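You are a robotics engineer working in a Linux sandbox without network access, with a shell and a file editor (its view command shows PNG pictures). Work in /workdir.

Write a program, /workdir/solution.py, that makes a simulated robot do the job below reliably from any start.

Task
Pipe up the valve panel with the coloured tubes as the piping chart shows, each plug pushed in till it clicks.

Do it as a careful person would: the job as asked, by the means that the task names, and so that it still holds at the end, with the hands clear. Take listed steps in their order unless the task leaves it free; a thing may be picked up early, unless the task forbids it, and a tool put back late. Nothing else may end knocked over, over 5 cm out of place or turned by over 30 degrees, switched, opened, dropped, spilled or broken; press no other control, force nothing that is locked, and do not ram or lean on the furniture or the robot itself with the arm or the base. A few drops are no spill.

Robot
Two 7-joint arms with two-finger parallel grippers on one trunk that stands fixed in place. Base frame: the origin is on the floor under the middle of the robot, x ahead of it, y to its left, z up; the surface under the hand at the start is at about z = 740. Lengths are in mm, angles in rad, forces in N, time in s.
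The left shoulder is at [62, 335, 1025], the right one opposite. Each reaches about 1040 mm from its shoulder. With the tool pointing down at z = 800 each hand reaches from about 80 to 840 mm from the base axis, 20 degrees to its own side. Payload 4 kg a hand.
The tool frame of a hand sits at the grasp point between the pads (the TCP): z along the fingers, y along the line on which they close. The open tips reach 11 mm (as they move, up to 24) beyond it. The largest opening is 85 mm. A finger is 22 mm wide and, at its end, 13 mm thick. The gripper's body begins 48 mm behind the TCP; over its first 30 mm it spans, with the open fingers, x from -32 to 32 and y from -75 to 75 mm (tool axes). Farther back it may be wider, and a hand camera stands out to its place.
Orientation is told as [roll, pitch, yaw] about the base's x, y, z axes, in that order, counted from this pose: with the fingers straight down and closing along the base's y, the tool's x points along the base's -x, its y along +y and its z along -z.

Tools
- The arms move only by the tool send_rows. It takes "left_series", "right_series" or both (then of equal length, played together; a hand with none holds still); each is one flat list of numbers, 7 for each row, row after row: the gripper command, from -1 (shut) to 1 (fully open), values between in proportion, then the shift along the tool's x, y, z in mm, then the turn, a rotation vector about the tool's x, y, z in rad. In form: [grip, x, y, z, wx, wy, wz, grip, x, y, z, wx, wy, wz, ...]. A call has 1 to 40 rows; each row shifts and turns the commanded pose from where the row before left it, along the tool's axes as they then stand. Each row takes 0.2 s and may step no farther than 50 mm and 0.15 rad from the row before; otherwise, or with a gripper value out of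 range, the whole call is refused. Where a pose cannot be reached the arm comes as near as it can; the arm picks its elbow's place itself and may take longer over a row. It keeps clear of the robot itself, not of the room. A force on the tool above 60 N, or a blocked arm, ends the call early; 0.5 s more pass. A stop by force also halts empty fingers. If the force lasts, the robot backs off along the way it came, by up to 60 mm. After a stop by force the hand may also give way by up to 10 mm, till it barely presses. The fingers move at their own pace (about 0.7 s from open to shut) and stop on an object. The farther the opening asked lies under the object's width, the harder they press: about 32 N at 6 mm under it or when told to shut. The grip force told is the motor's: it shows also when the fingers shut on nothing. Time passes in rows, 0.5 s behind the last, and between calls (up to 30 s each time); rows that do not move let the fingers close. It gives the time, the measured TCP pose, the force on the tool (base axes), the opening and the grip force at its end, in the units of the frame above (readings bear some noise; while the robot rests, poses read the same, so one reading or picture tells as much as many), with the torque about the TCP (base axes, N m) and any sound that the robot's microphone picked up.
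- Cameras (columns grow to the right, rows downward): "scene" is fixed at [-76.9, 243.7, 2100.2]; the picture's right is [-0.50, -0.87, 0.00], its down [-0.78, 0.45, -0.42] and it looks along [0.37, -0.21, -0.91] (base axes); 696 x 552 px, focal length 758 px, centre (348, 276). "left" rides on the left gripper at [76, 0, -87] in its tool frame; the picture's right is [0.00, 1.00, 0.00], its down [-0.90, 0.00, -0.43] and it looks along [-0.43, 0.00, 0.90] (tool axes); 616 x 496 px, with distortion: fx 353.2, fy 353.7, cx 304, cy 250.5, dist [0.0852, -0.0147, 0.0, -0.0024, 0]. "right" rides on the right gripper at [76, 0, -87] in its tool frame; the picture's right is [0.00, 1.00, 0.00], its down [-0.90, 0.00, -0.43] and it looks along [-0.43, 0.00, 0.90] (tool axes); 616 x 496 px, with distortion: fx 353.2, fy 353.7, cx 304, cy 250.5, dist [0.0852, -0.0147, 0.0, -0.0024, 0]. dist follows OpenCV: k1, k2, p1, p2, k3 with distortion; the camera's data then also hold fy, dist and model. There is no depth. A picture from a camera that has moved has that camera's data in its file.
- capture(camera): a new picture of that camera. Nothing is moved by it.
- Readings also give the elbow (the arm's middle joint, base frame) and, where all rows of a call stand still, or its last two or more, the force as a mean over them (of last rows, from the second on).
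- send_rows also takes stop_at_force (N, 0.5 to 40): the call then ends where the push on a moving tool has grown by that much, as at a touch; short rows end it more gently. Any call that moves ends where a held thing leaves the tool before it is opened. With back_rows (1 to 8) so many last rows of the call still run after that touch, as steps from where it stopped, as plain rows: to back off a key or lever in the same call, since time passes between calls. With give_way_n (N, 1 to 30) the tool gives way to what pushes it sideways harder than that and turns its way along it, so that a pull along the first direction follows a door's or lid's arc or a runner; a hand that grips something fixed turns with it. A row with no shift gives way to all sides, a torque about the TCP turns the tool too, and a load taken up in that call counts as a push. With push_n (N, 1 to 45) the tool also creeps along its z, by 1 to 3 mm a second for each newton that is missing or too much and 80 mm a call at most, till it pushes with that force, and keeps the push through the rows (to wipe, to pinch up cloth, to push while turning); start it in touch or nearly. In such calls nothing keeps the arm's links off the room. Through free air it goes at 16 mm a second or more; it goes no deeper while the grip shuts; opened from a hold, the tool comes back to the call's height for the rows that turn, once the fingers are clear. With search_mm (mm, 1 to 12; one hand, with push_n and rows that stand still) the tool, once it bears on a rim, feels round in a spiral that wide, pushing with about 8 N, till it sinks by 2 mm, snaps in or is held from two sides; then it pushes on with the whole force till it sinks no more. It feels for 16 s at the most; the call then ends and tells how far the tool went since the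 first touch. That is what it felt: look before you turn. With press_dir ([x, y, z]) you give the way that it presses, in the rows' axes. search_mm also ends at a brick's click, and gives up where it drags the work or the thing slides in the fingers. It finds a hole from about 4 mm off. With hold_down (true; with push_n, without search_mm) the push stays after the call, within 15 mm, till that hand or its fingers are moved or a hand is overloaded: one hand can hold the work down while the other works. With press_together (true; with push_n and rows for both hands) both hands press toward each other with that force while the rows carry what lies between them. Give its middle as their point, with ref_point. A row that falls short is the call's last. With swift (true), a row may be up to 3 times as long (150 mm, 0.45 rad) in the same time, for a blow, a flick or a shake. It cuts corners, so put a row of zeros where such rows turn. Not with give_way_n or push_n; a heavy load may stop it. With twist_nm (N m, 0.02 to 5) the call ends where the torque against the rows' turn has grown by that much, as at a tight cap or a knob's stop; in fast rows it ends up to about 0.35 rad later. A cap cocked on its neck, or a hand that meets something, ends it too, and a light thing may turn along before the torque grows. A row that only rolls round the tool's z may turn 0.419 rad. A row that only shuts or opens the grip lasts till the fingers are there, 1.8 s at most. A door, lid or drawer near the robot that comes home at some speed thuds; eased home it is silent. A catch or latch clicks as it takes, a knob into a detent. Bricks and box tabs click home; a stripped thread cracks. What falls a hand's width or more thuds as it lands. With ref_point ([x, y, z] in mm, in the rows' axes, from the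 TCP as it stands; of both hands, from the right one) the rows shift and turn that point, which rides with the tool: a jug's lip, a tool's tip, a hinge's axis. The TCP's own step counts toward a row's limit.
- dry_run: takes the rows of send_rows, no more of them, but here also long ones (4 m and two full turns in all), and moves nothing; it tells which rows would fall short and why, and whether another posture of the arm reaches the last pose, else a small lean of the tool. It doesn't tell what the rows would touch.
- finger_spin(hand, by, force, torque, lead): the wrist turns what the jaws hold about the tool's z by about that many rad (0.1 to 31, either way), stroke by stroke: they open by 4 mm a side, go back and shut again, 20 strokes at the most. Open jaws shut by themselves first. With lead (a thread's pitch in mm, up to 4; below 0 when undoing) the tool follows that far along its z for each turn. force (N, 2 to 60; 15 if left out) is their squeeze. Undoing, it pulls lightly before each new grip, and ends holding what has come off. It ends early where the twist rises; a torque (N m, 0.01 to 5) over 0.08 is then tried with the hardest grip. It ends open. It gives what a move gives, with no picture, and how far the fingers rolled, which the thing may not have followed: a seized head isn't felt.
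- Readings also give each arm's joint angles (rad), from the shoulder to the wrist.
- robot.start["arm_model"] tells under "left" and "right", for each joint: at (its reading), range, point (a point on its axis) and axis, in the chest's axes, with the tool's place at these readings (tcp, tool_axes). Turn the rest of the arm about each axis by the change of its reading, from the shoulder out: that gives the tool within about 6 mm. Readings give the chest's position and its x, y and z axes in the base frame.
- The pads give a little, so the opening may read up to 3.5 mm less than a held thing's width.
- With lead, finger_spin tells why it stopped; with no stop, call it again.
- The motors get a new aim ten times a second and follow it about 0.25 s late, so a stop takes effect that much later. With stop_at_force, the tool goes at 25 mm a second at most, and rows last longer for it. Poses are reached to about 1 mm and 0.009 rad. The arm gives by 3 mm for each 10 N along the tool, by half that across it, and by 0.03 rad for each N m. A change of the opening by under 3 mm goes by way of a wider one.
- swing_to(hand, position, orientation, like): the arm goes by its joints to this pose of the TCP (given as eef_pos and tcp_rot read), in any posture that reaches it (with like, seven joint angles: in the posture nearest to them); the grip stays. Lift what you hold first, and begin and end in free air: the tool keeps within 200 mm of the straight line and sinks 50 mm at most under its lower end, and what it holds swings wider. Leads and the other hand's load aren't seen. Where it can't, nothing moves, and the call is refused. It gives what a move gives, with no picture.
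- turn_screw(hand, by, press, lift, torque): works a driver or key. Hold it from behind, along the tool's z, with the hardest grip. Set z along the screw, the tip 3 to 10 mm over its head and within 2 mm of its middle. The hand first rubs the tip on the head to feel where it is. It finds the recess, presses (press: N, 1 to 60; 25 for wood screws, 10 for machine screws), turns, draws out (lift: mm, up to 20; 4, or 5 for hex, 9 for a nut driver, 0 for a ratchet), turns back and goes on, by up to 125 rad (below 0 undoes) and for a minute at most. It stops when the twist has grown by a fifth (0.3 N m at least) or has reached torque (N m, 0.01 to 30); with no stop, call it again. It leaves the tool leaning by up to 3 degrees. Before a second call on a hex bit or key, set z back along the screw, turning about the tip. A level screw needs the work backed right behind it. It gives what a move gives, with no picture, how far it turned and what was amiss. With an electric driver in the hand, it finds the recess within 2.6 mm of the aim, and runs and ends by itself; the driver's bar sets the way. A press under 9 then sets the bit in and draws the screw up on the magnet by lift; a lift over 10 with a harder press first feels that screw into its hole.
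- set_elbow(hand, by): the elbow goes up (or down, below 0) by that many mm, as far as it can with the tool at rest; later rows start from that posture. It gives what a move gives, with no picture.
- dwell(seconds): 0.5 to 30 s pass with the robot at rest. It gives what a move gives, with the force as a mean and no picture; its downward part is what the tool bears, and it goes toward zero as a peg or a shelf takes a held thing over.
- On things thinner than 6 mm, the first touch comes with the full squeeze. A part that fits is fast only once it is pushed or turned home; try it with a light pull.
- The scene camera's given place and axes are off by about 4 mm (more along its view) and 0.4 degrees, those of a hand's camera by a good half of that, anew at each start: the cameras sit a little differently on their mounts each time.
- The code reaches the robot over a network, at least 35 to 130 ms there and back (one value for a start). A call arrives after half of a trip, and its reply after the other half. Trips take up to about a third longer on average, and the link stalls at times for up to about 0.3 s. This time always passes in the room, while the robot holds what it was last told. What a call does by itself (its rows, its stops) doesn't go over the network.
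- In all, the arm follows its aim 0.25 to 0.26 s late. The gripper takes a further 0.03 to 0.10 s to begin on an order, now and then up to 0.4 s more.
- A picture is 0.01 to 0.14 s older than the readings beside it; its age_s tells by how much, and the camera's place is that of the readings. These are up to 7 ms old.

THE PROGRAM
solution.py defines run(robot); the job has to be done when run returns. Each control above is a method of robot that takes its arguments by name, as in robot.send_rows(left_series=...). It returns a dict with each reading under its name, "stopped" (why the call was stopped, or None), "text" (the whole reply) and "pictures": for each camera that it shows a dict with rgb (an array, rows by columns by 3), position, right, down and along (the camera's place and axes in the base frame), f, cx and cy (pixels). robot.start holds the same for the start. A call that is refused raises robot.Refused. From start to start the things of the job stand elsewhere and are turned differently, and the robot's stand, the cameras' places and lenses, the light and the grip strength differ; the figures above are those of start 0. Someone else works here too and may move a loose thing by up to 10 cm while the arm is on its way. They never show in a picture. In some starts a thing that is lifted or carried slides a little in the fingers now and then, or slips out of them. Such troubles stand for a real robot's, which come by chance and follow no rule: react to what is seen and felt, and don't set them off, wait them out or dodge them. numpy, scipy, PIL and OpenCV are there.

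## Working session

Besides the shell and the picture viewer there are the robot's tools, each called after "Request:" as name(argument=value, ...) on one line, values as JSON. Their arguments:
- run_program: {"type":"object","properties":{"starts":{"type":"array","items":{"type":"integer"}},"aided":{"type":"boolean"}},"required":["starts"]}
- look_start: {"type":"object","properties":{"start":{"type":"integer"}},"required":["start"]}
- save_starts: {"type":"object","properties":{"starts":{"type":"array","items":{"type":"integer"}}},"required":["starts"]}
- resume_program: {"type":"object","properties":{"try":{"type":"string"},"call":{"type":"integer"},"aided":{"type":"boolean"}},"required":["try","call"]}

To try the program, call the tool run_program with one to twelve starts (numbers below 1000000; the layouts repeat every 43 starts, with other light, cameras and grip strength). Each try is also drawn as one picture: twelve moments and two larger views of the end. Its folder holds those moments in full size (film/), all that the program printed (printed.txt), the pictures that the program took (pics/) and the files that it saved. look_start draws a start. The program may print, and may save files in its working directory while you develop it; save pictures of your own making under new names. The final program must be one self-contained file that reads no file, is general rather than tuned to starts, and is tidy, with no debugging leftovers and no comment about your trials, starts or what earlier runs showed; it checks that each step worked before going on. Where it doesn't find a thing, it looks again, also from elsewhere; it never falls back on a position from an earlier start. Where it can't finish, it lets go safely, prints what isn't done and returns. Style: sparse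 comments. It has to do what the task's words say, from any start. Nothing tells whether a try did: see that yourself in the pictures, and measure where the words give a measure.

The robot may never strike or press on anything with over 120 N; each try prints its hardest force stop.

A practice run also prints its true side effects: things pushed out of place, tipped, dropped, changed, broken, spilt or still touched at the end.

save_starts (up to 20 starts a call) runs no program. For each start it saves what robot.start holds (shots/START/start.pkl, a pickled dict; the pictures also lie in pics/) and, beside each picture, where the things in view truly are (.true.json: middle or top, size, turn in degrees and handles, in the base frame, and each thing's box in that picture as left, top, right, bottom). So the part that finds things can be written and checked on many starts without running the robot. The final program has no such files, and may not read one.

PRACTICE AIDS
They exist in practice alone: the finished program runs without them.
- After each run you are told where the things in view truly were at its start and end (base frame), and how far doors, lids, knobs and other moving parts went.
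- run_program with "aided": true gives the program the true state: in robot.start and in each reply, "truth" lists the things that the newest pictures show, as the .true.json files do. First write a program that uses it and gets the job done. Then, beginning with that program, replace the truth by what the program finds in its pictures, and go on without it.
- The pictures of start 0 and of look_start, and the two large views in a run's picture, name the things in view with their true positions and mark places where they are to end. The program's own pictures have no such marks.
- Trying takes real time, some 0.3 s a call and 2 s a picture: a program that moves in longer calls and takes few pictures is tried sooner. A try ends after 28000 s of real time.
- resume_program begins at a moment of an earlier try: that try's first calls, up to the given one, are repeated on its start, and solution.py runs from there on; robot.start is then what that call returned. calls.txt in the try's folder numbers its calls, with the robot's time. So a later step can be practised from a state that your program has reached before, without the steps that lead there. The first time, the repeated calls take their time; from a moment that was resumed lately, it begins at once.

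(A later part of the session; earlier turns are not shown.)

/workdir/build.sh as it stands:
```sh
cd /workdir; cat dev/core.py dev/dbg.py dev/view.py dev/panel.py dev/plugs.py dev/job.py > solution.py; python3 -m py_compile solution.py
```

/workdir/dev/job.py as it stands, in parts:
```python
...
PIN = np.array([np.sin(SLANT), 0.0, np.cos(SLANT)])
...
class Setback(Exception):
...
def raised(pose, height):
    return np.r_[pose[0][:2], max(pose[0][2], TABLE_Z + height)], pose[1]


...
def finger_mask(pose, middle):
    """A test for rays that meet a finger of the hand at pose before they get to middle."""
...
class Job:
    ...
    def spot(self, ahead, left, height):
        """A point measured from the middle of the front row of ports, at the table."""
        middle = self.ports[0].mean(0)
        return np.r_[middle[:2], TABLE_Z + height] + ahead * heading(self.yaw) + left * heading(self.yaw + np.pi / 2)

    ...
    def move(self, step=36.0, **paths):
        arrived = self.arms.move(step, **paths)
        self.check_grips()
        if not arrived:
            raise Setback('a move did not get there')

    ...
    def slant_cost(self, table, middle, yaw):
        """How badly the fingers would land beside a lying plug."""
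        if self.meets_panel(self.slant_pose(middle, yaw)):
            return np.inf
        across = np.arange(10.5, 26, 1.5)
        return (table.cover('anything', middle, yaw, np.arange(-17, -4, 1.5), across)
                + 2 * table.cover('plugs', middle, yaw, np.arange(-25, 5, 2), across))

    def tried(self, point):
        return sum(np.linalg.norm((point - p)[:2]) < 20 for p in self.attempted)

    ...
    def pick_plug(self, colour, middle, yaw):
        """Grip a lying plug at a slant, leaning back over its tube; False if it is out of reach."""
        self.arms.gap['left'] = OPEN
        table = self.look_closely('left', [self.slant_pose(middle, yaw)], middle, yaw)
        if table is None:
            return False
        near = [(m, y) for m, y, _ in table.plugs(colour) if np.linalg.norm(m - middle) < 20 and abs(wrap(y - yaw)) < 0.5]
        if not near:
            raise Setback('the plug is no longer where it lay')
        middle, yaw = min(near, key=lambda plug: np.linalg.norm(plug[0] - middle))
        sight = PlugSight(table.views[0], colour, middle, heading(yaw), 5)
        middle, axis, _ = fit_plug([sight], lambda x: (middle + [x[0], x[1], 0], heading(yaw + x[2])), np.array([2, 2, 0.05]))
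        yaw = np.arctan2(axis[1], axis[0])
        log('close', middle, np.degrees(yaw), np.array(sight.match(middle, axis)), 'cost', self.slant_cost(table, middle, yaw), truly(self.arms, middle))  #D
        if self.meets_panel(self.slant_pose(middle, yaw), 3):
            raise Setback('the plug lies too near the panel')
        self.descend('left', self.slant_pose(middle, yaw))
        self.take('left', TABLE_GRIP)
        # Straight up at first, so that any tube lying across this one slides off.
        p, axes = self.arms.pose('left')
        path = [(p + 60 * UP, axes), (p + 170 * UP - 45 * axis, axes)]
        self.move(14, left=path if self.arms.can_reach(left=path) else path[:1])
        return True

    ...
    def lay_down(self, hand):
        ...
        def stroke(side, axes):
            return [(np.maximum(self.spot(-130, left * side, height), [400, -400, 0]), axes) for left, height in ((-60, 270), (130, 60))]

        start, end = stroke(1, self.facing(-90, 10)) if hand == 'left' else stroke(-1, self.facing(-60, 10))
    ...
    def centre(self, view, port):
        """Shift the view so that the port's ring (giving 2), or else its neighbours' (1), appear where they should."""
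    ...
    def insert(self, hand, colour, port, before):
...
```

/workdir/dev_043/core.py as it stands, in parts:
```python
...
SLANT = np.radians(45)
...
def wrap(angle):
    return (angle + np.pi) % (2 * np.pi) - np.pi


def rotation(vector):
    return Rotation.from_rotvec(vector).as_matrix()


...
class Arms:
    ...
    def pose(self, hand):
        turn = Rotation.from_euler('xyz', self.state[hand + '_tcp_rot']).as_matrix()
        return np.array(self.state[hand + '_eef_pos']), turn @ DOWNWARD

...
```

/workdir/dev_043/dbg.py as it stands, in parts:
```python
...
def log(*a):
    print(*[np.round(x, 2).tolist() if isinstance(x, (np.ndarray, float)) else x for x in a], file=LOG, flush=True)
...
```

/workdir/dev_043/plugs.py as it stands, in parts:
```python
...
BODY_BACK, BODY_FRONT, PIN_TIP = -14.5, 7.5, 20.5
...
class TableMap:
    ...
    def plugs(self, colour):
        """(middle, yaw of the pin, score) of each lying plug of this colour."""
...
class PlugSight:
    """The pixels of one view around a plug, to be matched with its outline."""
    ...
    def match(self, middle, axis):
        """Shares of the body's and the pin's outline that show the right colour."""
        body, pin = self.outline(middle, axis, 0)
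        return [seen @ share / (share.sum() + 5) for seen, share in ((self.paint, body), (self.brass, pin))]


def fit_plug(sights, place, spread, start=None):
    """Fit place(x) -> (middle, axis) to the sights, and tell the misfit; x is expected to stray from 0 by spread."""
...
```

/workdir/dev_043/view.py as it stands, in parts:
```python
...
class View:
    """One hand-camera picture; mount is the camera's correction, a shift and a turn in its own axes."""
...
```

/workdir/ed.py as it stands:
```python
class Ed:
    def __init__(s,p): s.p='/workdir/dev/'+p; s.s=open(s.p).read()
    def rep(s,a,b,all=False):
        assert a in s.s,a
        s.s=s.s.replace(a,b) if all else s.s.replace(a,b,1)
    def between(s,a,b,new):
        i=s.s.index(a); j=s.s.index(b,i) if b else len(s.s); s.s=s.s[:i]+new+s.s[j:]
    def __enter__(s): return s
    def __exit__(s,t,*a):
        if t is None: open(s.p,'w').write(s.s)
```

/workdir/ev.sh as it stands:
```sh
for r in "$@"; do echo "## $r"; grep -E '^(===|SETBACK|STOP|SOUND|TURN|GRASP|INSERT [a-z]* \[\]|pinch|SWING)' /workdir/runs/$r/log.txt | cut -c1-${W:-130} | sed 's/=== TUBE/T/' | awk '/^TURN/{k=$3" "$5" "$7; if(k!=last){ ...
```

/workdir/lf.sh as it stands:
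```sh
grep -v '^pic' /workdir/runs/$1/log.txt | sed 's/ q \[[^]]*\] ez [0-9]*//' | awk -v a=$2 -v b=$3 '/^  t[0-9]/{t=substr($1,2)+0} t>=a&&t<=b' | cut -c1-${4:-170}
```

View /workdir/v/a.png

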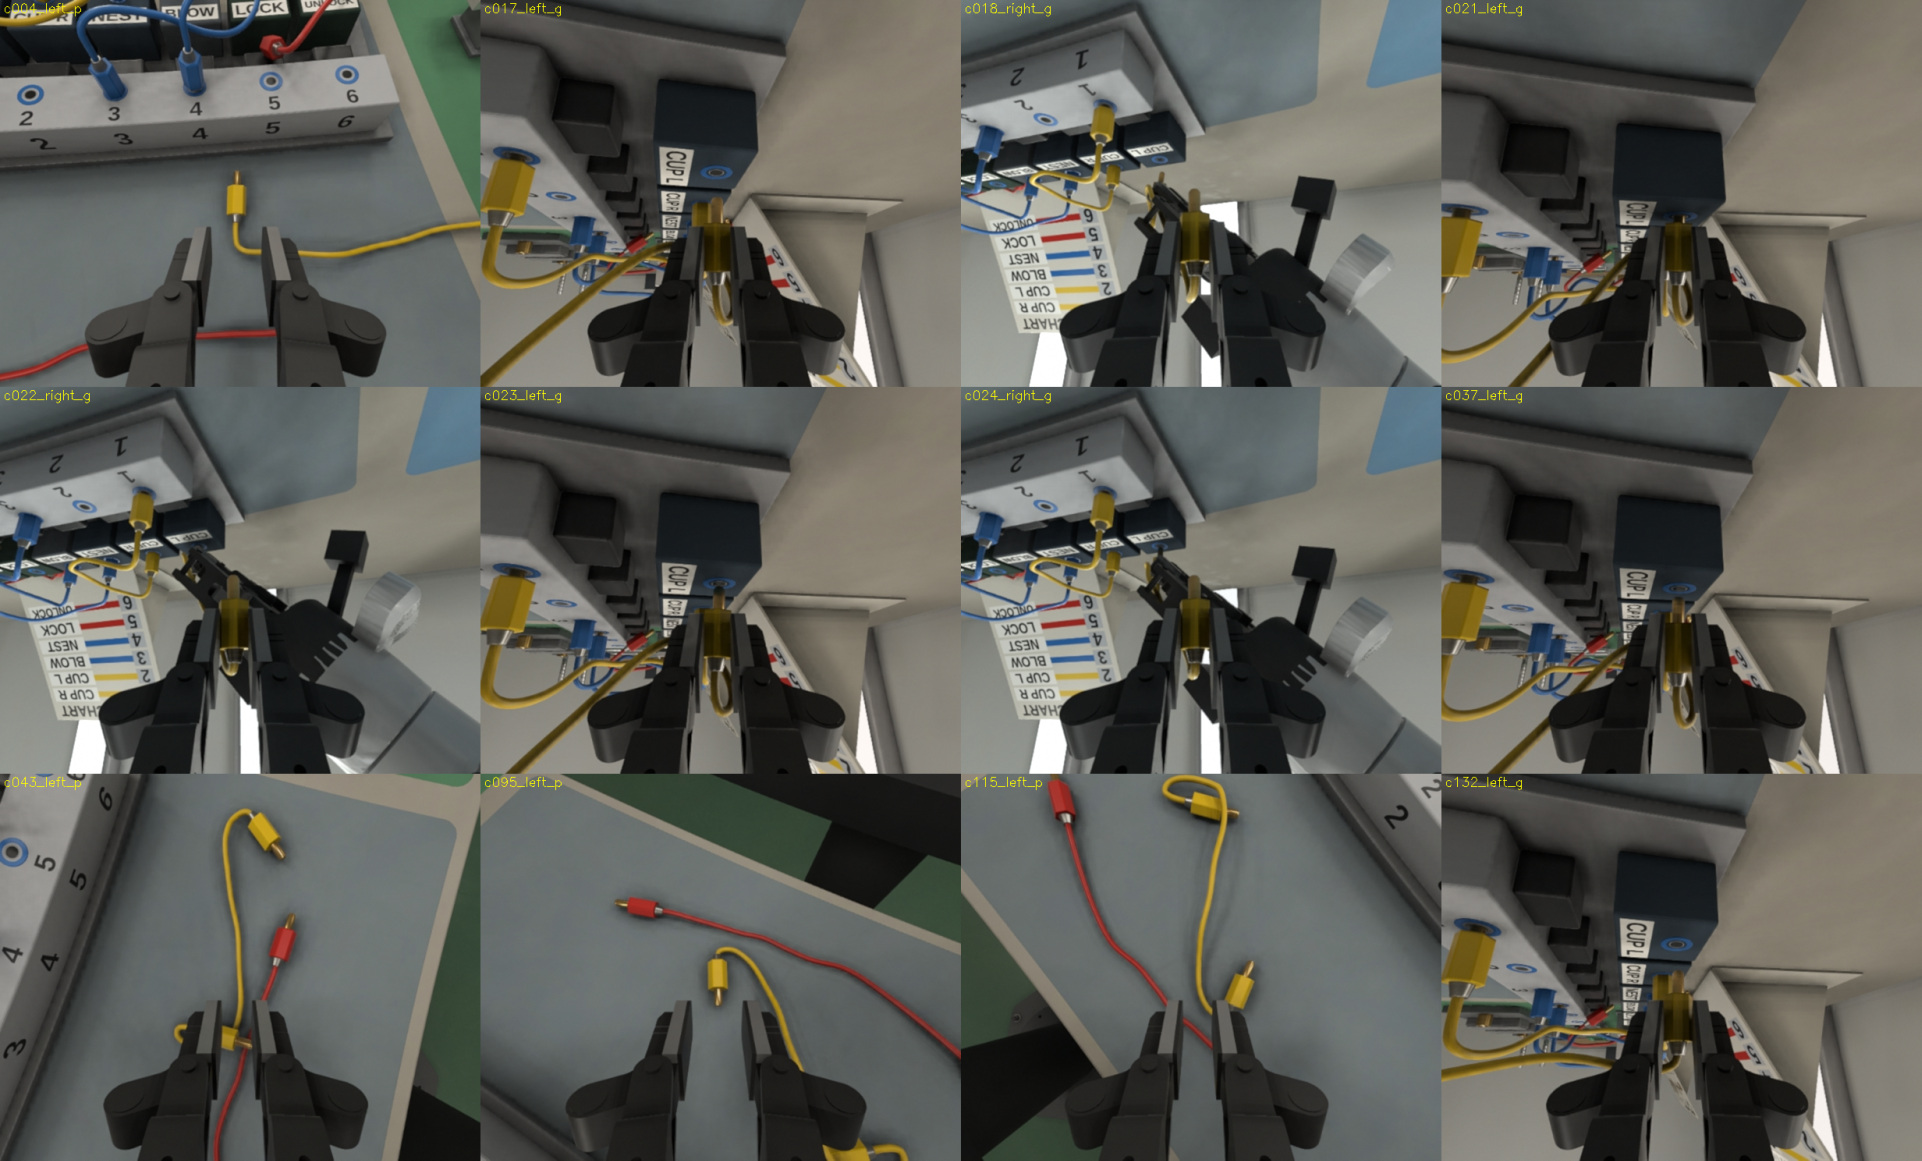

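```bash
cd /workdir; cat > /tmp/gg.py <<'EOF'
import numpy as np,pickle,glob,sys
exec(''.join(open(f'/workdir/dev/{n}.py').read() for n in ('core','view','panel','plugs','job')))
def load(run,n):
    f=glob.glob(f'/workdir/runs/{run}/c{n:03d}_*.pkl')[0]; d=pickle.load(open(f,'rb')); h=f.split('_')[-2]
    return h,d,View(d['pictures'][h],d['mount'],d['white'])
def go(run,b,n,colour,turn=0):
    hand,d,v0=load(run,n); _,_,v1=load(run,n+1); before=load(run,b)[2]
    j=Job.__new__(Job); j.ports=d['ports']; j.shifts=[]
    A=Arms.__new__(Arms); A.state=d['state']; p,axes=A.pose(hand)
    grip=d['grip'][hand]; pin=rotation([0,np.radians(turn),0])@PIN
    middle,axis=p+axes@grip,axes@pin
    P=j.ports.reshape(12,3); port=P[np.linalg.norm(P-middle,axis=1).argmin()]
    for v in (v0,v1): j.centre(v,port)
    hidden=finger_mask((p,axes),middle)
    sights=[PlugSight(v0,colour,middle,axis,10,hidden,weights=(0.3,0.3)),PlugSight(v1,colour,middle,axis,10,hidden,before,weights=(1,2))]
    place=lambda x:(middle+x[:3],axes@rotation([0,x[3],0])@pin)
    a=fit_plug(sights,lambda x:place(np.r_[x,0]),np.full(3,1.7))
    t=min((fit_plug(sights,place,np.array([1.7,1.7,1.7,0.15]),[0,0,0,k]) for k in (-0.3,0.3)),key=lambda f:f[2])
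    print(run,n,hand,'ratio %.2f'%(t[2]/a[2]),'turn',round(np.degrees(np.arctan2(*(t[1]@axes)[::2])-SLANT)),
      *[(np.round(np.ravel([s.match(*f[:2]) for s in sights]),2).tolist(),np.round(f[0]+PIN_TIP*f[1]-port,1).tolist()) for f in (a,t)])
go('045_start98',33,34,'red'); go('045_start98',90,91,'red'); go('045_start98',90,93,'red',21); go('045_start98',194,195,'yellow')
for n in (17,19,21,23,25): go('046_start98',16,n,'yellow')
EOF
python3 /tmp/gg.py; sh lf.sh 046_start98 1446 1466 130
```

```text
045_start98 34 left ratio 0.73 turn 14 ([0.9, 0.84, 0.0, 0.71], [1.7, 1.5, 16.4]) ([0.93, 0.69, 0.0, 0.71], [1.4, 2.7, 16.4])
045_start98 91 right ratio 0.47 turn 21 ([0.91, 0.7, 0.43, 0.71], [-5.2, 2.5, 18.4]) ([0.94, 0.69, 0.6, 0.72], [-7.8, 4.3, 17.7])
045_start98 93 right ratio 0.51 turn -10 ([0.79, 0.27, 0.0, 0.0], [2.3, -3.3, 12.8]) ([0.91, 0.81, 0.0, 0.0], [9.5, -4.1, 13.4])
045_start98 195 left ratio 0.65 turn 17 ([0.92, 0.81, 0.01, 0.74], [0.8, 5.9, 16.3]) ([0.93, 0.89, 0.01, 0.74], [0.1, 8.1, 15.2])
046_start98 17 left ratio 0.83 turn 12 ([0.93, 0.83, 0.0, 0.74], [1.2, 2.2, 16.0]) ([0.92, 0.89, 0.0, 0.74], [0.6, 3.7, 15.3])
046_start98 19 left ratio 0.96 turn 12 ([0.86, 0.85, 0.0, 0.69], [-0.2, 1.3, 9.7]) ([0.78, 0.94, 0.29, 0.72], [-1.6, 2.7, 11.1])
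046_start98 21 left ratio 0.94 turn -16 ([0.58, 0.91, 0.26, 0.0], [0.9, -3.0, -0.4]) ([0.56, 0.94, 0.3, 0.0], [1.7, -10.2, 1.7])
046_start98 23 left ratio 0.89 turn -35 ([0.52, 0.96, 0.41, 0.0], [-0.2, 5.4, 16.4]) ([0.5, 0.9, 0.35, 0.01], [1.6, -14.1, 21.8])
046_start98 25 left ratio 0.98 turn -26 ([0.45, 0.96, 0.47, 0.0], [0.4, 0.5, 11.3]) ([0.44, 0.93, 0.42, 0.0], [1.7, -12.7, 14.4])
  t1446.0 l [695.7, -5.4, 823.9] [-82, 45] F [-1.37, 1.71, 2.28] o 12.7
   tip [0, 0, 0.8]
  t1447.5 l [696.0, -5.2, 822.9] [-82, 45] F [-0.54, 0.95, 3.15] o 12.7
   tip [0, 0, -0.2]
  t1448.9 l [696.3, -4.8, 820.8] [-82, 45] F [0.7, -0.5, 3.74] o 12.7
   tip [0, 0, -2.2]
  t1450.3 l [696.8, -5.0, 820.1] [-82, 45] F [-1.63, 0.83, 6.14] o 12.7
   tip [0, 0, -2.9]
  t1451.7 l [696.0, -4.7, 817.9] [-82, 46] F [-0.26, 0.97, 6.91] o 12.7
   tip [0, 0, -5.1]
  t1453.1 l [695.9, -4.6, 817.8] [-82, 46] F [0.26, 0.01, 8.54] o 12.7
   tip [0, 0, -5.1]
  t1454.5 l [696.0, -4.5, 817.4] [-82, 46] F [-1.99, 1.73, 11.23] o 12.7
   tip [0, 0, -5.5]
  t1456.0 l [695.8, -4.3, 816.5] [-82, 46] F [0.0, 0.59, 12.88] o 12.7
   tip [0, 0, -6.3]
  t1457.4 l [695.9, -4.6, 816.2] [-82, 46] F [-0.5, 1.08, 15.38] o 12.7
   tip [0, 0, -6.6]
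  t1458.8 l [695.8, -4.8, 816.0] [-82, 46] F [-1.29, 1.03, 17.28] o 12.7
   tip [0, 0, -6.7]
  t1460.2 l [695.2, -4.2, 814.3] [-82, 47] F [-1.09, 0.29, 19.12] o 12.7
   tip [0, 0, -8.4]
INSERT left []
  t1461.4 l [695.5, -2.5, 814.6] [-82, 46] F [5.23, -2.22, 3.89] o 13.3
  t1462.5 l [695.5, -2.5, 814.6] [-82, 46] F [4.81, -2.07, 2.69] o 13.3
gauge tip [0.89, -2.99, -0.37] grip [-8.38, 1.29, 20.76] turn -16 [[-0.4, 5.1, 1], [-3.4, -0.8, 1]] [0.58, 0.91, 0.26, 0.0] 
  t1465.1 l [692.4, -1.6, 838.1] [-82, 45] F [0.5, 0.3, 0.8] o 13.3
  t1466.0 l [694.6, 1.6, 827.9] [-83, 45] F [-0.8, -0.4, -0.5] o 13.3
```

```bash
cd /workdir; cat > /tmp/p.py <<'EOF'
import glob,re,numpy as np
ok,bad=[],[]
for f in sorted(glob.glob('runs/03[5-9]_*/log.txt')+glob.glob('runs/04[3-6]_*/log.txt')):
    seq=[];F=None
    for l in open(f):
        m=re.match(r'  t[\d.]+ [lr] .* F (\[.*?\])',l)
        if m: F=eval(m.group(1))
        if l.startswith('   tip'): seq.append((-eval(l[7:])[2],F[2]))
        if l.startswith('INSERT'):
            (ok if 'snap' in l else bad).append((f.split('/')[1],l.split()[1],seq)); seq=[]
def early(s,d=4): return max([f for z,f in s if z<d],default=0)
print(len(ok),np.percentile([early(s) for _,_,s in ok],[50,80,90,95,98,100]).round(1))
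for n,h,s in ok:
    if early(s)>3: print('ok ',n,h,' '.join(f'{z:.1f}:{f:.0f}' for z,f in s))
for n,h,s in bad: print('BAD',n,h,' '.join(f'{z:.1f}:{f:.0f}' for z,f in s))
for n,h,s in ok[:6]: print('typ',n,h,' '.join(f'{z:.1f}:{f:.0f}' for z,f in s))
EOF
python3 /tmp/p.py
```

```text
287 [2.6 3.4 4.  4.3 5.1 8.8]
ok  038_start20 right 0.2:-0 2.4:1 3.8:4 5.9:4 5.9:7 8.5:9 8.4:11 12.4:10
ok  038_start20 left 0.1:0 3.2:1 3.6:3 7.1:4 8.4:5 8.7:7 8.3:10 8.9:11 13.7:10
ok  038_start20 left -0.7:-0 0.5:1 2.7:3 6.0:3 5.7:5 6.9:7 8.1:10 8.6:12 11.8:9
ok  038_start20 right 0.9:-0 3.2:3 3.6:3 6.3:3 6.6:5 8.1:8 8.5:9 7.7:11 12.1:11
ok  038_start20 right -1.0:-0 0.8:2 2.3:3 3.0:4 5.6:4 7.1:7 7.7:9 8.0:12 12.0:10
ok  038_start21 left -0.1:0 1.4:-0 2.4:2 3.8:3 6.8:4 7.6:6 6.7:7 8.3:9 9.5:12 13.0:10
ok  038_start21 right -0.6:-0 1.5:1 3.6:4 5.2:3 7.1:7 6.9:10 9.2:12 11.6:9
ok  038_start21 left -0.6:0 2.3:0 2.8:3 5.8:3 6.3:5 6.1:7 7.3:9 8.0:11 13.6:9
ok  038_start21 right -1.3:-0 -0.8:1 1.2:3 5.8:3 5.8:6 6.4:9 7.7:12 10.5:9
ok  038_start21 right -0.8:-0 1.5:1 2.0:3 6.6:3 7.1:6 7.7:8 7.7:12 11.9:9
ok  038_start22 left 1.2:0 1.9:1 2.9:3 6.2:5 5.3:5 6.9:7 7.1:9 7.4:10 12.3:10
ok  038_start22 right -1.7:-0 1.8:0 3.0:3 2.9:5 6.7:5 8.5:8 7.6:11 10.9:9
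ok  038_start22 left -0.7:0 1.9:0 2.8:2 3.5:4 7.3:4 7.7:6 9.0:9 10.6:12 13.5:9
ok  038_start23 left -0.6:1 -0.6:4 -0.4:6 -0.4:8 5.5:7 5.6:5 6.7:8 7.1:9 7.1:11 11.5:9
ok  038_start23 right 0.0:-0 0.7:0 2.9:3 6.6:3 7.1:5 8.0:8 9.0:11 11.6:10 13.0:10
ok  038_start23 left -1.6:-0 0.5:1 2.0:3 4.1:4 3.1:3 5.1:6 5.9:7 6.2:10 6.7:12 12.4:9
ok  038_start23 left 1.0:-0 3.9:2 3.7:4 7.4:3 8.7:5 8.2:7 8.6:9 9.1:10 9.0:12 13.0:10
ok  038_start23 right -1.3:-0 1.2:0 2.6:2 2.3:4 5.4:3 5.9:5 5.3:7 8.6:10 8.8:11 12.8:10
ok  038_start23 right 0.1:-0 2.1:0 4.1:3 3.9:4 7.2:4 7.6:7 7.7:9 7.5:11 11.9:9
ok  038_start24 left -0.5:-0 2.8:2 3.5:3 6.4:3 5.8:5 7.6:8 7.3:9 7.8:11 12.1:9
ok  038_start24 left -1.9:-0 0.8:1 2.1:2 3.4:4 6.2:4 7.1:6 7.4:9 8.0:12 12.2:9
ok  038_start25 right 1.1:-0 3.3:2 3.2:4 5.5:3 6.3:6 7.6:9 9.1:11 11.1:9
ok  038_start25 left 0.0:-0 2.3:2 3.4:4 5.1:5 6.7:5 7.5:7 8.6:9 9.7:11 11.5:12 13.0:12
ok  038_start25 left -0.2:-0 2.3:1 3.5:3 5.1:3 7.0:5 7.5:7 8.6:9 9.0:10 13.1:9
ok  038_start25 left 1.8:1 3.1:2 3.0:4 6.4:3 5.7:6 7.9:8 8.2:9 12.5:9
ok  038_start25 left 0.8:-0 1.1:1 3.9:3 7.0:4 7.2:6 7.8:9 9.5:12 14.4:9
ok  039_start15 left -0.9:-0 2.5:1 3.4:3 4.9:3 5.9:5 7.2:7 7.1:9 8.7:11 13.4:10
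ok  039_start15 left -0.0:-0 2.5:1 3.8:3 5.5:4 6.9:6 7.4:8 8.8:10 8.5:12 12.4:10
ok  039_start15 left -1.9:0 1.7:1 2.5:3 4.4:3 5.7:5 6.5:7 6.5:10 8.4:12 12.3:9
ok  039_start15 right -0.2:-0 2.2:0 3.7:3 7.2:3 6.7:5 7.6:8 8.8:10 11.9:9
ok  039_start15 left -1.0:-0 1.0:1 1.7:3 3.5:3 3.7:5 6.1:9 6.1:10 8.7:10 10.9:12
ok  039_start15 right -1.2:-0 2.4:0 3.3:3 4.7:3 6.9:4 6.8:6 8.1:9 7.8:11 12.3:9
ok  039_start26 right -1.6:-0 1.8:1 2.4:3 5.2:3 5.6:5 6.0:7 6.9:10 9.3:9
ok  039_start26 right -0.1:-0 1.9:1 3.8:3 6.3:4 6.9:7 6.9:8 7.9:11 12.1:9
ok  039_start27 left -0.2:1 1.6:2 3.5:4 6.2:4 6.3:7 7.6:9 7.7:12 12.5:10
ok  039_start27 right -1.8:-0 0.9:1 2.1:3 3.6:4 4.2:6 4.7:7 7.2:9 6.3:11 9.8:9
ok  039_start28 right 0.5:0 1.5:2 3.4:3 7.3:4 7.5:6 9.2:9 9.7:11 13.0:9
ok  039_start28 left -0.6:-0 -0.4:2 2.9:3 4.6:4 6.3:6 6.5:8 8.4:10 11.4:10
ok  039_start28 left -1.6:-0 1.4:1 3.7:4 4.7:4 5.1:5 7.0:8 7.6:10 7.2:12 12.0:10
ok  039_start28 right -1.0:-0 1.9:1 3.0:3 7.0:3 6.8:6 8.0:8 7.4:10 10.8:11 12.3:11
ok  039_start28 left 0.9:0 2.3:2 3.3:5 4.6:4 4.8:6 6.2:8 6.0:10 7.9:12 11.0:11
ok  039_start28 right 0.0:-0 2.1:1 3.8:4 5.2:4 7.1:6 8.5:9 8.9:10 12.0:9
ok  039_start29 left -1.9:0 0.4:1 1.0:3 4.7:3 5.4:5 5.1:8 5.6:9 7.3:12 10.9:9
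ok  039_start29 left -0.8:-0 0.1:1 1.8:4 4.7:4 5.1:6 5.2:8 6.4:10 9.0:9
ok  039_start29 right -0.4:-0 1.3:1 2.8:3 3.4:4 5.1:4 5.4:7 7.0:10 8.2:12 12.1:9
ok  039_start29 left 0.1:-0 4.0:2 3.9:3 6.8:3 6.9:6 8.4:9 9.0:11 11.4:9
ok  039_start29 left -1.9:-0 1.0:1 3.4:3 3.7:4 5.8:5 7.0:7 8.9:10 9.4:12 12.6:11
ok  039_start29 right -0.8:-0 0.0:0 2.9:3 2.2:3 5.2:4 5.7:6 6.5:8 8.6:10 8.6:12 12.8:9
ok  039_start30 left 0.3:-0 1.8:1 3.2:3 5.6:3 6.5:5 7.4:8 8.3:9 8.2:12 12.9:9
ok  039_start30 right -0.1:-0 1.7:0 3.6:3 5.6:3 6.0:5 6.4:7 9.4:9 8.4:11 13.1:9
ok  039_start30 right -0.1:-0 3.1:1 3.9:3 6.9:4 7.3:5 7.0:8 9.0:10 7.6:12 12.7:10
ok  039_start31 left -0.6:1 1.6:2 2.9:4 5.6:4 5.2:7 7.2:9 7.2:10 9.9:9
ok  039_start31 right -1.0:-0 1.8:1 3.1:3 6.0:4 7.6:6 7.2:8 9.6:10 11.4:9
ok  039_start31 right 0.5:0 2.9:1 3.2:3 5.3:3 6.4:4 7.9:8 8.2:9 8.4:12 11.9:10
ok  043_start26 right 0.3:-0 2.4:1 3.0:3 6.7:3 7.1:6 8.4:8 8.3:10 12.1:10
ok  043_start26 right -1.3:-0 1.7:0 3.5:3 3.6:5 6.6:6 7.8:8 8.0:10 12.4:9
ok  043_start26 left -0.2:0 1.0:1 3.4:3 5.3:3 6.4:5 6.2:8 7.5:10 10.3:10 12.0:11
ok  043_start54 right 0.2:-0 1.9:1 3.4:4 6.6:4 7.0:6 8.9:9 9.9:11 12.5:9
ok  043_start54 left -1.0:0 -0.4:2 1.8:1 2.4:5 5.5:5 5.9:6 7.5:8 6.8:10 11.3:9
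ok  043_start54 left 2.3:0 2.7:2 2.6:4 5.8:3 5.8:5 5.9:7 7.6:9 7.7:11 11.6:10
ok  043_start54 right -0.2:-0 1.6:2 2.2:3 2.9:4 5.9:4 6.5:6 8.3:8 7.8:10 11.8:10
ok  043_start56 left 0.4:-0 2.9:1 3.6:4 5.5:3 6.8:5 7.8:7 8.2:9 9.1:11 13.0:9
ok  043_start56 left 0.6:-0 3.2:1 3.6:4 6.5:3 8.0:6 8.6:8 9.0:10 9.5:12 13.5:10
ok  043_start56 left 0.5:-0 0.7:3 3.9:3 5.1:4 6.5:6 6.8:9 7.5:12 7.3:14 9.4:16 9.7:19 12.6:18
ok  043_start56 left 0.8:0 1.8:1 3.1:3 5.7:3 7.2:6 7.6:8 8.4:10 13.4:9
ok  043_start69 left -0.9:-0 1.9:0 3.5:3 5.3:3 6.3:5 7.2:8 7.4:9 7.6:11 11.2:9
ok  043_start69 left -0.3:-0 2.4:2 3.2:4 6.3:5 6.7:8 6.5:10 8.0:12 13.6:12
ok  043_start69 left 0.2:-0 4.1:2 3.4:3 6.5:3 6.4:6 8.8:9 8.9:11 12.9:9
ok  044_start65 left -0.3:-0 1.7:1 2.7:3 6.0:3 4.9:5 6.5:7 7.3:9 7.8:11 12.6:9
ok  044_start65 right -1.2:2 1.0:4 2.8:5 4.7:8 4.6:11 6.5:13 9.6:11
ok  044_start65 right -0.3:-0 0.3:1 2.5:3 3.4:4 5.7:6 7.3:8 8.0:11 8.0:12 12.4:12
ok  044_start65 left -0.4:1 2.6:3 2.5:4 3.5:5 6.0:7 7.7:9 8.0:11 8.6:13 11.8:11
ok  044_start65 right -0.4:1 2.2:2 3.3:3 6.1:4 6.4:6 7.0:8 9.2:12 10.9:10
ok  044_start65 left 0.4:-0 2.2:1 3.3:4 6.1:3 7.9:5 7.5:8 6.9:10 13.1:9
ok  044_start65 right -1.5:-0 1.4:2 3.1:3 5.0:4 6.4:5 5.9:8 7.6:10 8.2:12 12.5:10
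ok  044_start70 left 0.1:-0 2.2:2 3.4:3 5.3:5 5.8:7 6.2:9 7.0:10 9.3:12 12.4:10
ok  044_start70 left 0.1:1 0.7:2 2.2:4 4.9:5 6.2:7 7.4:9 6.5:12 10.2:10
ok  044_start70 right 0.2:-0 2.7:1 4.2:3 3.7:4 7.0:4 6.6:7 7.2:8 9.4:10 12.2:10
ok  044_start71 left -0.7:-0 2.3:1 2.5:3 6.1:3 6.3:5 6.8:6 8.1:8 7.8:10 8.9:12 12.0:10
ok  044_start71 right -3.0:-0 0.1:1 3.0:2 3.0:4 7.4:5 7.4:7 7.1:10 9.5:12 11.8:10
ok  044_start71 left -1.4:3 0.7:3 2.3:5 4.6:5 5.0:7 7.1:10 6.8:11 7.4:13 9.7:12
ok  044_start73 right 0.2:-0 0.7:1 3.5:3 6.0:3 6.3:5 7.4:8 7.6:10 11.5:9
ok  044_start73 left -1.0:1 0.9:1 2.9:3 3.3:5 5.6:5 6.6:7 7.1:10 8.4:13 10.8:11 11.8:13
ok  044_start73 left -0.6:2 3.8:4 4.2:4 6.6:4 8.1:7 8.5:8 7.9:11 8.4:11 12.7:10
ok  044_start73 left -0.4:0 2.9:2 3.5:4 6.2:4 7.0:7 7.7:9 8.3:12 11.8:9
ok  044_start73 right -2.5:0 0.2:2 0.2:6 0.8:8 5.9:4 7.3:6 7.4:8 9.1:10 9.5:10
ok  045_start88 right -2.3:-0 -1.7:1 -1.5:6 3.2:9 5.6:4 6.5:7 8.8:10 9.2:12 13.6:9
ok  045_start88 left -1.0:0 1.5:3 1.7:4 4.8:4 5.2:6 4.8:8 5.1:8 6.6:11 6.8:12 11.0:9
ok  045_start88 right -2.0:-0 -0.6:2 1.5:2 1.6:4 4.6:4 5.9:8 6.3:9 10.8:10 10.5:10
ok  045_start88 right 0.9:-0 1.7:0 3.4:2 3.7:4 6.5:4 9.2:8 8.5:10 8.9:12 13.2:9
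ok  045_start88 left 1.3:0 1.0:2 3.1:3 2.7:4 5.4:5 7.2:8 7.0:8 7.4:11 11.3:10
ok  045_start88 left 0.6:0 2.9:1 3.6:3 4.9:3 5.1:5 6.6:7 7.6:9 7.8:12 11.7:11
ok  045_start93 right 0.8:0 3.0:1 2.7:4 5.5:3 6.5:5 8.3:9 8.4:12 12.5:9
ok  045_start93 right 1.1:0 2.6:1 3.0:4 6.9:4 7.1:6 8.5:9 8.2:11 12.5:10
ok  045_start93 right -0.9:-0 0.4:-0 2.0:1 3.0:3 4.6:4 5.9:5 8.1:9 8.0:11 10.9:11
ok  045_start93 right 0.6:0 2.9:2 3.3:4 4.6:3 6.6:6 7.0:7 9.2:10 9.7:11 13.5:10
ok  045_start93 right -0.6:-0 0.6:1 2.1:3 4.5:3 5.2:5 6.5:7 7.2:10 7.7:12 11.0:9
ok  045_start98 left 0.7:-0 0.7:1 2.4:3 3.8:4 6.0:4 6.3:5 6.0:7 8.4:9 8.7:10 9.2:12 12.7:13
ok  045_start98 left -1.2:2 1.0:3 1.0:4 2.6:5 2.5:6 3.5:8 6.5:8 6.8:9 8.7:11 9.2:13 9.4:14 9.8:16 13.6:14
ok  045_start98 left 0.1:-0 1.9:1 3.0:3 4.2:4 6.8:4 7.2:7 7.2:8 7.4:10 7.5:11 12.4:10
ok  045_start98 left 0.9:-0 2.5:0 4.3:3 3.8:4 6.5:5 6.9:6 8.0:9 8.4:9 8.7:12 12.0:10
ok  046_start98 right -0.6:0 0.7:1 3.4:3 5.2:4 7.7:5 8.4:8 8.1:11 9.1:12 11.7:11
BAD 039_start29 left -2.1:2 -2.1:6 -2.0:10
BAD 043_start26 left 0.5:0 0.6:5 0.6:8 0.8:10
BAD 043_start56 right -1.2:-0 0.2:3 0.3:8 0.4:11
BAD 044_start65 left 0.2:0 1.6:-0 1.6:4 1.5:6 1.5:8 1.5:11
BAD 044_start65 left -0.3:-0 0.8:1 0.8:4 0.8:6 0.8:9 1.0:12
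BAD 044_start65 left 0.4:0 2.3:2 2.3:4 2.3:8 2.3:10
BAD 044_start65 left 0.1:-0 0.8:2 0.9:6 0.9:8 0.9:11
BAD 044_start65 left -0.8:7 2.0:7 1.6:9
BAD 044_start65 left -3.4:5 -1.5:5 0.4:8 0.4:10
BAD 044_start65 left -1.0:5 0.6:7 -1.1:8 -1.1:12
BAD 044_start65 left -1.1:6 0.0:7 0.1:9 -1.2:12
BAD 044_start65 left -2.3:6 -0.6:6 -0.3:9 -0.3:11
BAD 044_start65 left -1.2:5 -0.1:6 -0.1:9
BAD 044_start65 right -0.4:0 1.8:3 1.9:5 2.3:7 3.8:11
BAD 044_start65 right 0.4:-0 1.6:3 1.8:6 2.2:8 4.3:10 5.0:14 4.4:16 6.4:17 6.9:21
BAD 044_start65 right -5.1:6 -5.1:10
BAD 044_start65 right -2.7:5 -2.5:8 -2.5:12
BAD 044_start65 right -3.1:4 -3.0:7 -3.0:10
BAD 044_start65 right -3.3:2 -3.1:7 -3.0:11
BAD 044_start71 left 0.1:-0 1.0:2 0.9:5 3.8:5 3.8:8 4.2:9 4.5:11 4.2:13 6.9:13 7.4:16 5.3:18 5.3:21
BAD 044_start71 left -1.2:3 1.3:5 1.4:6 1.6:7 3.5:9 4.3:9 7.2:9 7.4:13 7.8:13 8.0:15 10.1:18 11.1:20
BAD 044_start73 left 0.3:-0 3.4:0 3.0:3 3.4:3 4.6:5 6.2:5 6.2:8 6.4:11 7.0:13 8.5:16 9.0:18 8.5:20
BAD 046_start98 left -0.8:2 0.2:3 2.2:4 2.9:6 5.1:7 5.1:9 5.5:11 6.3:13 6.6:15 6.7:17 8.4:19
BAD 046_start98 left -6.3:11
BAD 046_start98 left -5.7:10
BAD 046_start98 left -5.7:8 -5.4:10
BAD 046_start98 left -7.7:23
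typ 038_start20 left -0.9:0 1.8:1 3.1:3 5.9:3 5.8:4 7.1:6 7.4:7 8.3:9 7.8:11 12.1:9
typ 038_start20 right -0.6:-0 2.0:0 4.3:3 6.1:3 7.0:6 7.6:8 9.1:11 12.0:9
typ 038_start20 left 0.1:-0 1.7:1 3.7:3 4.7:4 7.2:5 6.7:7 7.1:9 7.6:10 8.5:12 13.0:10
typ 038_start20 right 0.2:-0 2.4:1 3.8:4 5.9:4 5.9:7 8.5:9 8.4:11 12.4:10
typ 038_start20 left 0.1:0 3.2:1 3.6:3 7.1:4 8.4:5 8.7:7 8.3:10 8.9:11 13.7:10
typ 038_start20 right 1.0:-0 3.7:0 4.4:2 7.0:4 7.8:4 7.7:8 8.1:10 11.9:12 14.5:11
```

```bash
cd /workdir; cat > /tmp/e.py <<'EOF'
import sys; sys.path.insert(0,'/workdir')
from ed import Ed
with Ed('job.py') as e:
    e.between("        near = [(m, y) for m, y, _ in table.plugs(colour) if", "        sight = PlugSight(table.views[0]", """        near = [(m, y) for m, y, _ in table.plugs(colour) if np.linalg.norm(m - middle) < 20]
        if not near:
            raise Setback('the plug is no longer where it lay')
        expected = yaw
        middle, yaw = min(near, key=lambda plug: np.linalg.norm(plug[0] - middle) + 20 * abs(wrap(plug[1] - expected)))
        if abs(wrap(yaw - expected)) > 0.5:
            self.move(left=[raised(self.arms.pose('left'), 300)])
            return self.tried(middle) % 2 == 1 and self.slant_cost(table, middle, yaw) < 0.4 and self.pick_plug(colour, middle, yaw)
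""")
    e.rep("""            return [(np.maximum(self.spot(-130, left * side, height), [400, -400, 0]), axes) for left, height in ((-60, 270), (130, 60))]
""", """            middle = max(0, -0.7 * self.panel[1])
            return [(np.maximum(self.spot(-130, middle + left * side, height), [400, -400, 0]), axes) for left, height in ((-60, 270), (130, 60))]
""")
EOF
python3 /tmp/e.py; sh build.sh
```

```text
(no output)
```

Request:
run_program(starts=[55,66,49])

```text
start 55: the program ran to its end; ended at 958 s after 809 calls; force stops 0; side effects: none; picture: runs/047_start55/film.png
truly, at the start (base frame, mm): yellow tube middle [353.0, -141.0, 743.0]; yellow plug middle [348.0, 2.0, 746.0], turned -106.0 degrees; yellow plug middle [358.0, -285.0, 746.0], turned -119.0 degrees; yellow tube middle [370.0, -79.0, 743.0]; yellow plug middle [362.0, 65.0, 746.0], turned -105.0 degrees; yellow plug middle [378.0, -222.0, 746.0], turned -118.0 degrees; blue tube middle [412.0, -163.0, 743.0]; blue plug middle [414.0, -19.0, 746.0], turned -130.0 degrees; blue plug middle [410.0, -306.0, 746.0], turned -68.0 degrees; blue tube middle [451.0, 0.0, 743.0]; blue plug middle [454.0, 143.0, 746.0], turned -113.0 degrees; blue plug middle [447.0, -143.0, 746.0], turned -69.0 degrees; red tube middle [436.0, -104.0, 743.0]; red plug middle [426.0, 40.0, 746.0], turned -98.0 degrees; red plug middle [445.0, -247.0, 746.0], turned -118.0 degrees; red tube middle [516.0, -73.0, 743.0]
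truly, at the end (base frame, mm): yellow tube middle [648.0, -82.0, 825.0]; yellow plug middle [607.0, -16.0, 793.0], turned 72.0 degrees; yellow plug middle [696.0, -77.0, 793.0], turned 93.0 degrees; yellow tube middle [669.0, -80.0, 837.0]; yellow plug middle [604.0, -72.0, 793.0], turned 68.0 degrees; yellow plug middle [699.0, -21.0, 793.0], turned 97.0 degrees; blue tube middle [664.0, -192.0, 835.0]; blue plug middle [599.0, -184.0, 793.0], turned 67.0 degrees; blue plug middle [694.0, -132.0, 793.0], turned 99.0 degrees; blue tube middle [643.0, -192.0, 822.0]; blue plug middle [691.0, -189.0, 793.0], turned -78.0 degrees; blue plug middle [602.0, -128.0, 793.0], turned -112.0 degrees; red tube middle [648.0, -281.0, 829.0]; red plug middle [597.0, -240.0, 793.0], turned 67.0 degrees; red plug middle [689.0, -244.0, 793.0], turned 99.0 degrees; red tube middle [651.0, -336.0, 829.0]
blue tube, attempt 1: the left hand has no plug
all six tubes have clicked in at both ends

start 66: the program ran to its end; ended at 953 s after 814 calls; force stops 0; side effects: none; picture: runs/047_start66/film.png
truly, at the start (base frame, mm): yellow tube middle [397.0, -167.0, 743.0]; yellow plug middle [386.0, -24.0, 746.0], turned -103.0 degrees; yellow plug middle [408.0, -310.0, 746.0], turned -116.0 degrees; yellow tube middle [442.0, 31.0, 743.0]; yellow plug middle [443.0, 174.0, 746.0], turned -108.0 degrees; yellow plug middle [442.0, -113.0, 746.0], turned -121.0 degrees; blue tube middle [448.0, -97.0, 743.0]; blue plug middle [461.0, 46.0, 746.0], turned -134.0 degrees; blue plug middle [435.0, -239.0, 746.0], turned -72.0 degrees; blue tube middle [500.0, -105.0, 743.0]; blue plug middle [499.0, 38.0, 746.0], turned -129.0 degrees; blue plug middle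 [502.0, -249.0, 746.0], turned -66.0 degrees; red tube middle [536.0, -9.0, 743.0]; red plug middle [543.0, 134.0, 746.0], turned -105.0 degrees; red plug middle [528.0, -152.0, 746.0], turned -125.0 degrees; red tube middle [576.0, 4.0, 743.0]
truly, at the end (base frame, mm): yellow tube middle [701.0, -9.0, 834.0]; yellow plug middle [636.0, -4.0, 793.0], turned 75.0 degrees; yellow plug middle [729.0, 52.0, 793.0], turned 100.0 degrees; yellow tube middle [681.0, -9.0, 819.0]; yellow plug middle [728.0, -4.0, 793.0], turned -80.0 degrees; yellow plug middle [636.0, 52.0, 793.0], turned -100.0 degrees; blue tube middle [700.0, -121.0, 838.0]; blue plug middle [636.0, -116.0, 793.0], turned 71.0 degrees; blue plug middle [728.0, -60.0, 793.0], turned 100.0 degrees; blue tube middle [680.0, -123.0, 824.0]; blue plug middle [636.0, -60.0, 793.0], turned 71.0 degrees; blue plug middle [728.0, -116.0, 793.0], turned 99.0 degrees; red tube middle [691.0, -266.0, 829.0]; red plug middle [728.0, -228.0, 793.0], turned -73.0 degrees; red plug middle [635.0, -228.0, 793.0], turned -111.0 degrees; red tube middle [690.0, -210.0, 832.0]
all six tubes have clicked in at both ends

start 49: the program ran to its end; ended at 904 s after 766 calls; force stops 0; side effects: none; picture: runs/047_start49/film.png
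truly, at the start (base frame, mm): yellow tube middle [352.0, -110.0, 743.0]; yellow plug middle [351.0, 34.0, 746.0], turned -107.0 degrees; yellow plug middle [353.0, -253.0, 746.0], turned -120.0 degrees; yellow tube middle [381.0, -49.0, 743.0]; yellow plug middle [389.0, 94.0, 746.0], turned -111.0 degrees; yellow plug middle [372.0, -193.0, 746.0], turned -124.0 degrees; blue tube middle [423.0, -172.0, 743.0]; blue plug middle [420.0, -28.0, 746.0], turned -128.0 degrees; blue plug middle [427.0, -315.0, 746.0], turned -66.0 degrees; blue tube middle [481.0, 15.0, 743.0]; blue plug middle [492.0, 158.0, 746.0], turned -134.0 degrees; blue plug middle [469.0, -129.0, 746.0], turned -72.0 degrees; red tube middle [451.0, -114.0, 743.0]; red plug middle [436.0, 29.0, 746.0], turned -96.0 degrees; red plug middle [466.0, -257.0, 746.0], turned -116.0 degrees; red tube middle [503.0, -116.0, 743.0]
truly, at the end (base frame, mm): yellow tube middle [673.0, -46.0, 831.0]; yellow plug middle [704.0, 13.0, 793.0], turned -83.0 degrees; yellow plug middle [608.0, -37.0, 793.0], turned -111.0 degrees; yellow tube middle [652.0, -45.0, 819.0]; yellow plug middle [700.0, -43.0, 793.0], turned -83.0 degrees; yellow plug middle [612.0, 19.0, 793.0], turned -106.0 degrees; blue tube middle [665.0, -158.0, 834.0]; blue plug middle [601.0, -149.0, 793.0], turned 66.0 degrees; blue plug middle [697.0, -99.0, 793.0], turned 96.0 degrees; blue tube middle [644.0, -158.0, 823.0]; blue plug middle [693.0, -155.0, 793.0], turned -85.0 degrees; blue plug middle [605.0, -93.0, 793.0], turned -114.0 degrees; red tube middle [649.0, -247.0, 833.0]; red plug middle [598.0, -205.0, 793.0], turned 66.0 degrees; red plug middle [690.0, -211.0, 793.0], turned 96.0 degrees; red tube middle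 [647.0, -302.0, 829.0]
all six tubes have clicked in at both ends
```

```bash
cd /workdir; W=200 sh ev.sh 047_start55 047_start66 047_start49; grep -E '^(gauge|NOREACH)' runs/047_start55/log.txt | cut -c1-150 | head -12; grep -E '^pic.*_[bg]$' runs/047_start55/log.txt | head -12 | tr '\n' ' '
```

```text
## 047_start55
| T 6 red t94 | T 5 red t228 | 
SWING t228 left [0.23, 0.792, -0.545, 1.585, -0.59, 0.323, -1.787]
| T 3 blue t364 | 
SWING t364 left [0.571, 0.674, 0.18, 1.707, -1.363, 0.717, -1.162]
| T 4 blue t501 | 
SWING t510 left [0.733, 1.122, -0.634, 0.026, 0.686, 1.958, -1.141]
STOP t534 stopped in row 17 (left hand): the held thing left the tool; the commanded pose is now the measured one
SOUND t534 heard: thud
SETBACK t534 the left hand has no plug [0.0, 23.9]
| T 1 yellow t686 | 
SWING t686 left [0.419, 0.637, 0.108, 1.765, -1.292, 0.735, -1.114]
| T 2 yellow t816 | 
## 047_start66
| T 6 red t83 | T 5 red t211 | 
SWING t211 left [0.134, 0.763, -0.459, 1.606, -0.766, 0.422, -1.583]
SWING t226 left [0.456, 0.511, -0.251, 1.049, 0.124, 1.592, -0.665]
pinch left [575.55, 106.27, 746.5] 3.2 shift [-100.0, -20.0, 0.0]
SWING t256 left [0.499, 0.508, -0.175, 1.045, 0.086, 1.593, -0.642]
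| T 3 blue t379 | 
SWING t379 left [0.215, 0.675, -0.15, 1.691, -1.11, 0.621, -1.251]
| T 4 blue t514 | T 1 yellow t654 | T 2 yellow t796 | 
TURN tilt 121 az -76 yaw -80: -50=9.5 -25=9.5 0=9.0 25=9.5
## 047_start49
| T 6 red t93 | T 5 red t223 | 
SWING t223 left [0.209, 0.744, -0.44, 1.627, -0.806, 0.422, -1.552]
| T 3 blue t355 | T 4 blue t486 | 
SWING unwind right [-0.382, 0.052, -0.248, 1.791, 0.131, 0.88, 2.866]
| T 1 yellow t623 | T 2 yellow t764 | 
gauge tip [0.79, -0.99, 16.02] grip [-1.29, 0.88, 25.63] turn 1 [[-0.6, -0.9, 1], [1.1, -0.5, 1]] [0.94, 0.86, 0.0, 0.69] 
gauge tip [2.31, -0.29, 9.93] grip [5.6, 2.28, 28.76] turn 1 [[1.6, -0.4, 1], [-1.9, 1.4, 1]] [0.92, 0.84, 0.8, 0.73] 
gauge tip [0.3, 0.3, 8.96] grip [5.0, 1.37, 28.3] turn 1 [[1.5, -1.0, 1], [-1.9, 1.4, 1]] [0.92, 0.83, 0.78, 0.71] 
NOREACH left [580.0, -155.0, 1080.0] [-183.0, -20.0] left hand would fall short: row 6, 7, 8, 9, 10, 11 (row 6: joint 4 at its end (1 is at the should
NOREACH left [580.0, -155.0, 1080.0] [-183.0, -20.0] left hand would fall short: row 6, 7, 8, 9 (row 6: joint 4 at its end (1 is at the shoulder); sho
gauge tip [0.64, -1.46, 13.89] grip [0.43, -0.27, 28.0] turn 2 [[-1.4, 0.1, 1], [-0.5, 0.5, 1]] [0.94, 0.85, 0.0, 0.71] 
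gauge tip [1.77, -0.14, 12.82] grip [3.67, 0.25, 25.04] turn 3 [[-1.2, 0.5, 1], [-1.3, -1.7, 1]] [0.9, 0.83, 0.65, 0.75] 
NOREACH left [580.0, -155.0, 1080.0] [-183.0, -20.0] left hand would fall short: row 7, 8, 9, 10 (row 7: joint 4 at its end (1 is at the shoulder); sh
NOREACH left [580.0, -155.0, 1080.0] [-183.0, -20.0] left hand would fall short: row 6, 7, 8, 9 (row 6: joint 4 at its end (1 is at the shoulder); sho
gauge tip [-0.6, 2.79, 13.78] grip [0.73, -0.98, 25.35] turn 7 [[-1.8, -0.5, 1], [0.7, 1.0, 1]] [0.78, 0.87, 0.0, 0.73] 
gauge tip [0.52, -1.11, 8.98] grip [0.55, -0.13, 24.78] turn 5 [[0.3, -0.0, 1], [0.8, 0.9, 1]] [0.83, 0.86, 0.0, 0.68] 
gauge tip [1.8, 1.7, 13.16] grip [6.43, 0.43, 26.74] turn 3 [[-1.9, 0.9, 1], [-2.1, -0.1, 1]] [0.81, 0.79, 0.53, 0.7] 
pic c021_right_b pic c022_left_g pic c023_right_g pic c024_left_b pic c025_right_g pic c026_left_g pic c027_right_g pic c028_left_g pic c042_right_b pic c043_left_g pic c044_right_g pic c045_left_b 
```

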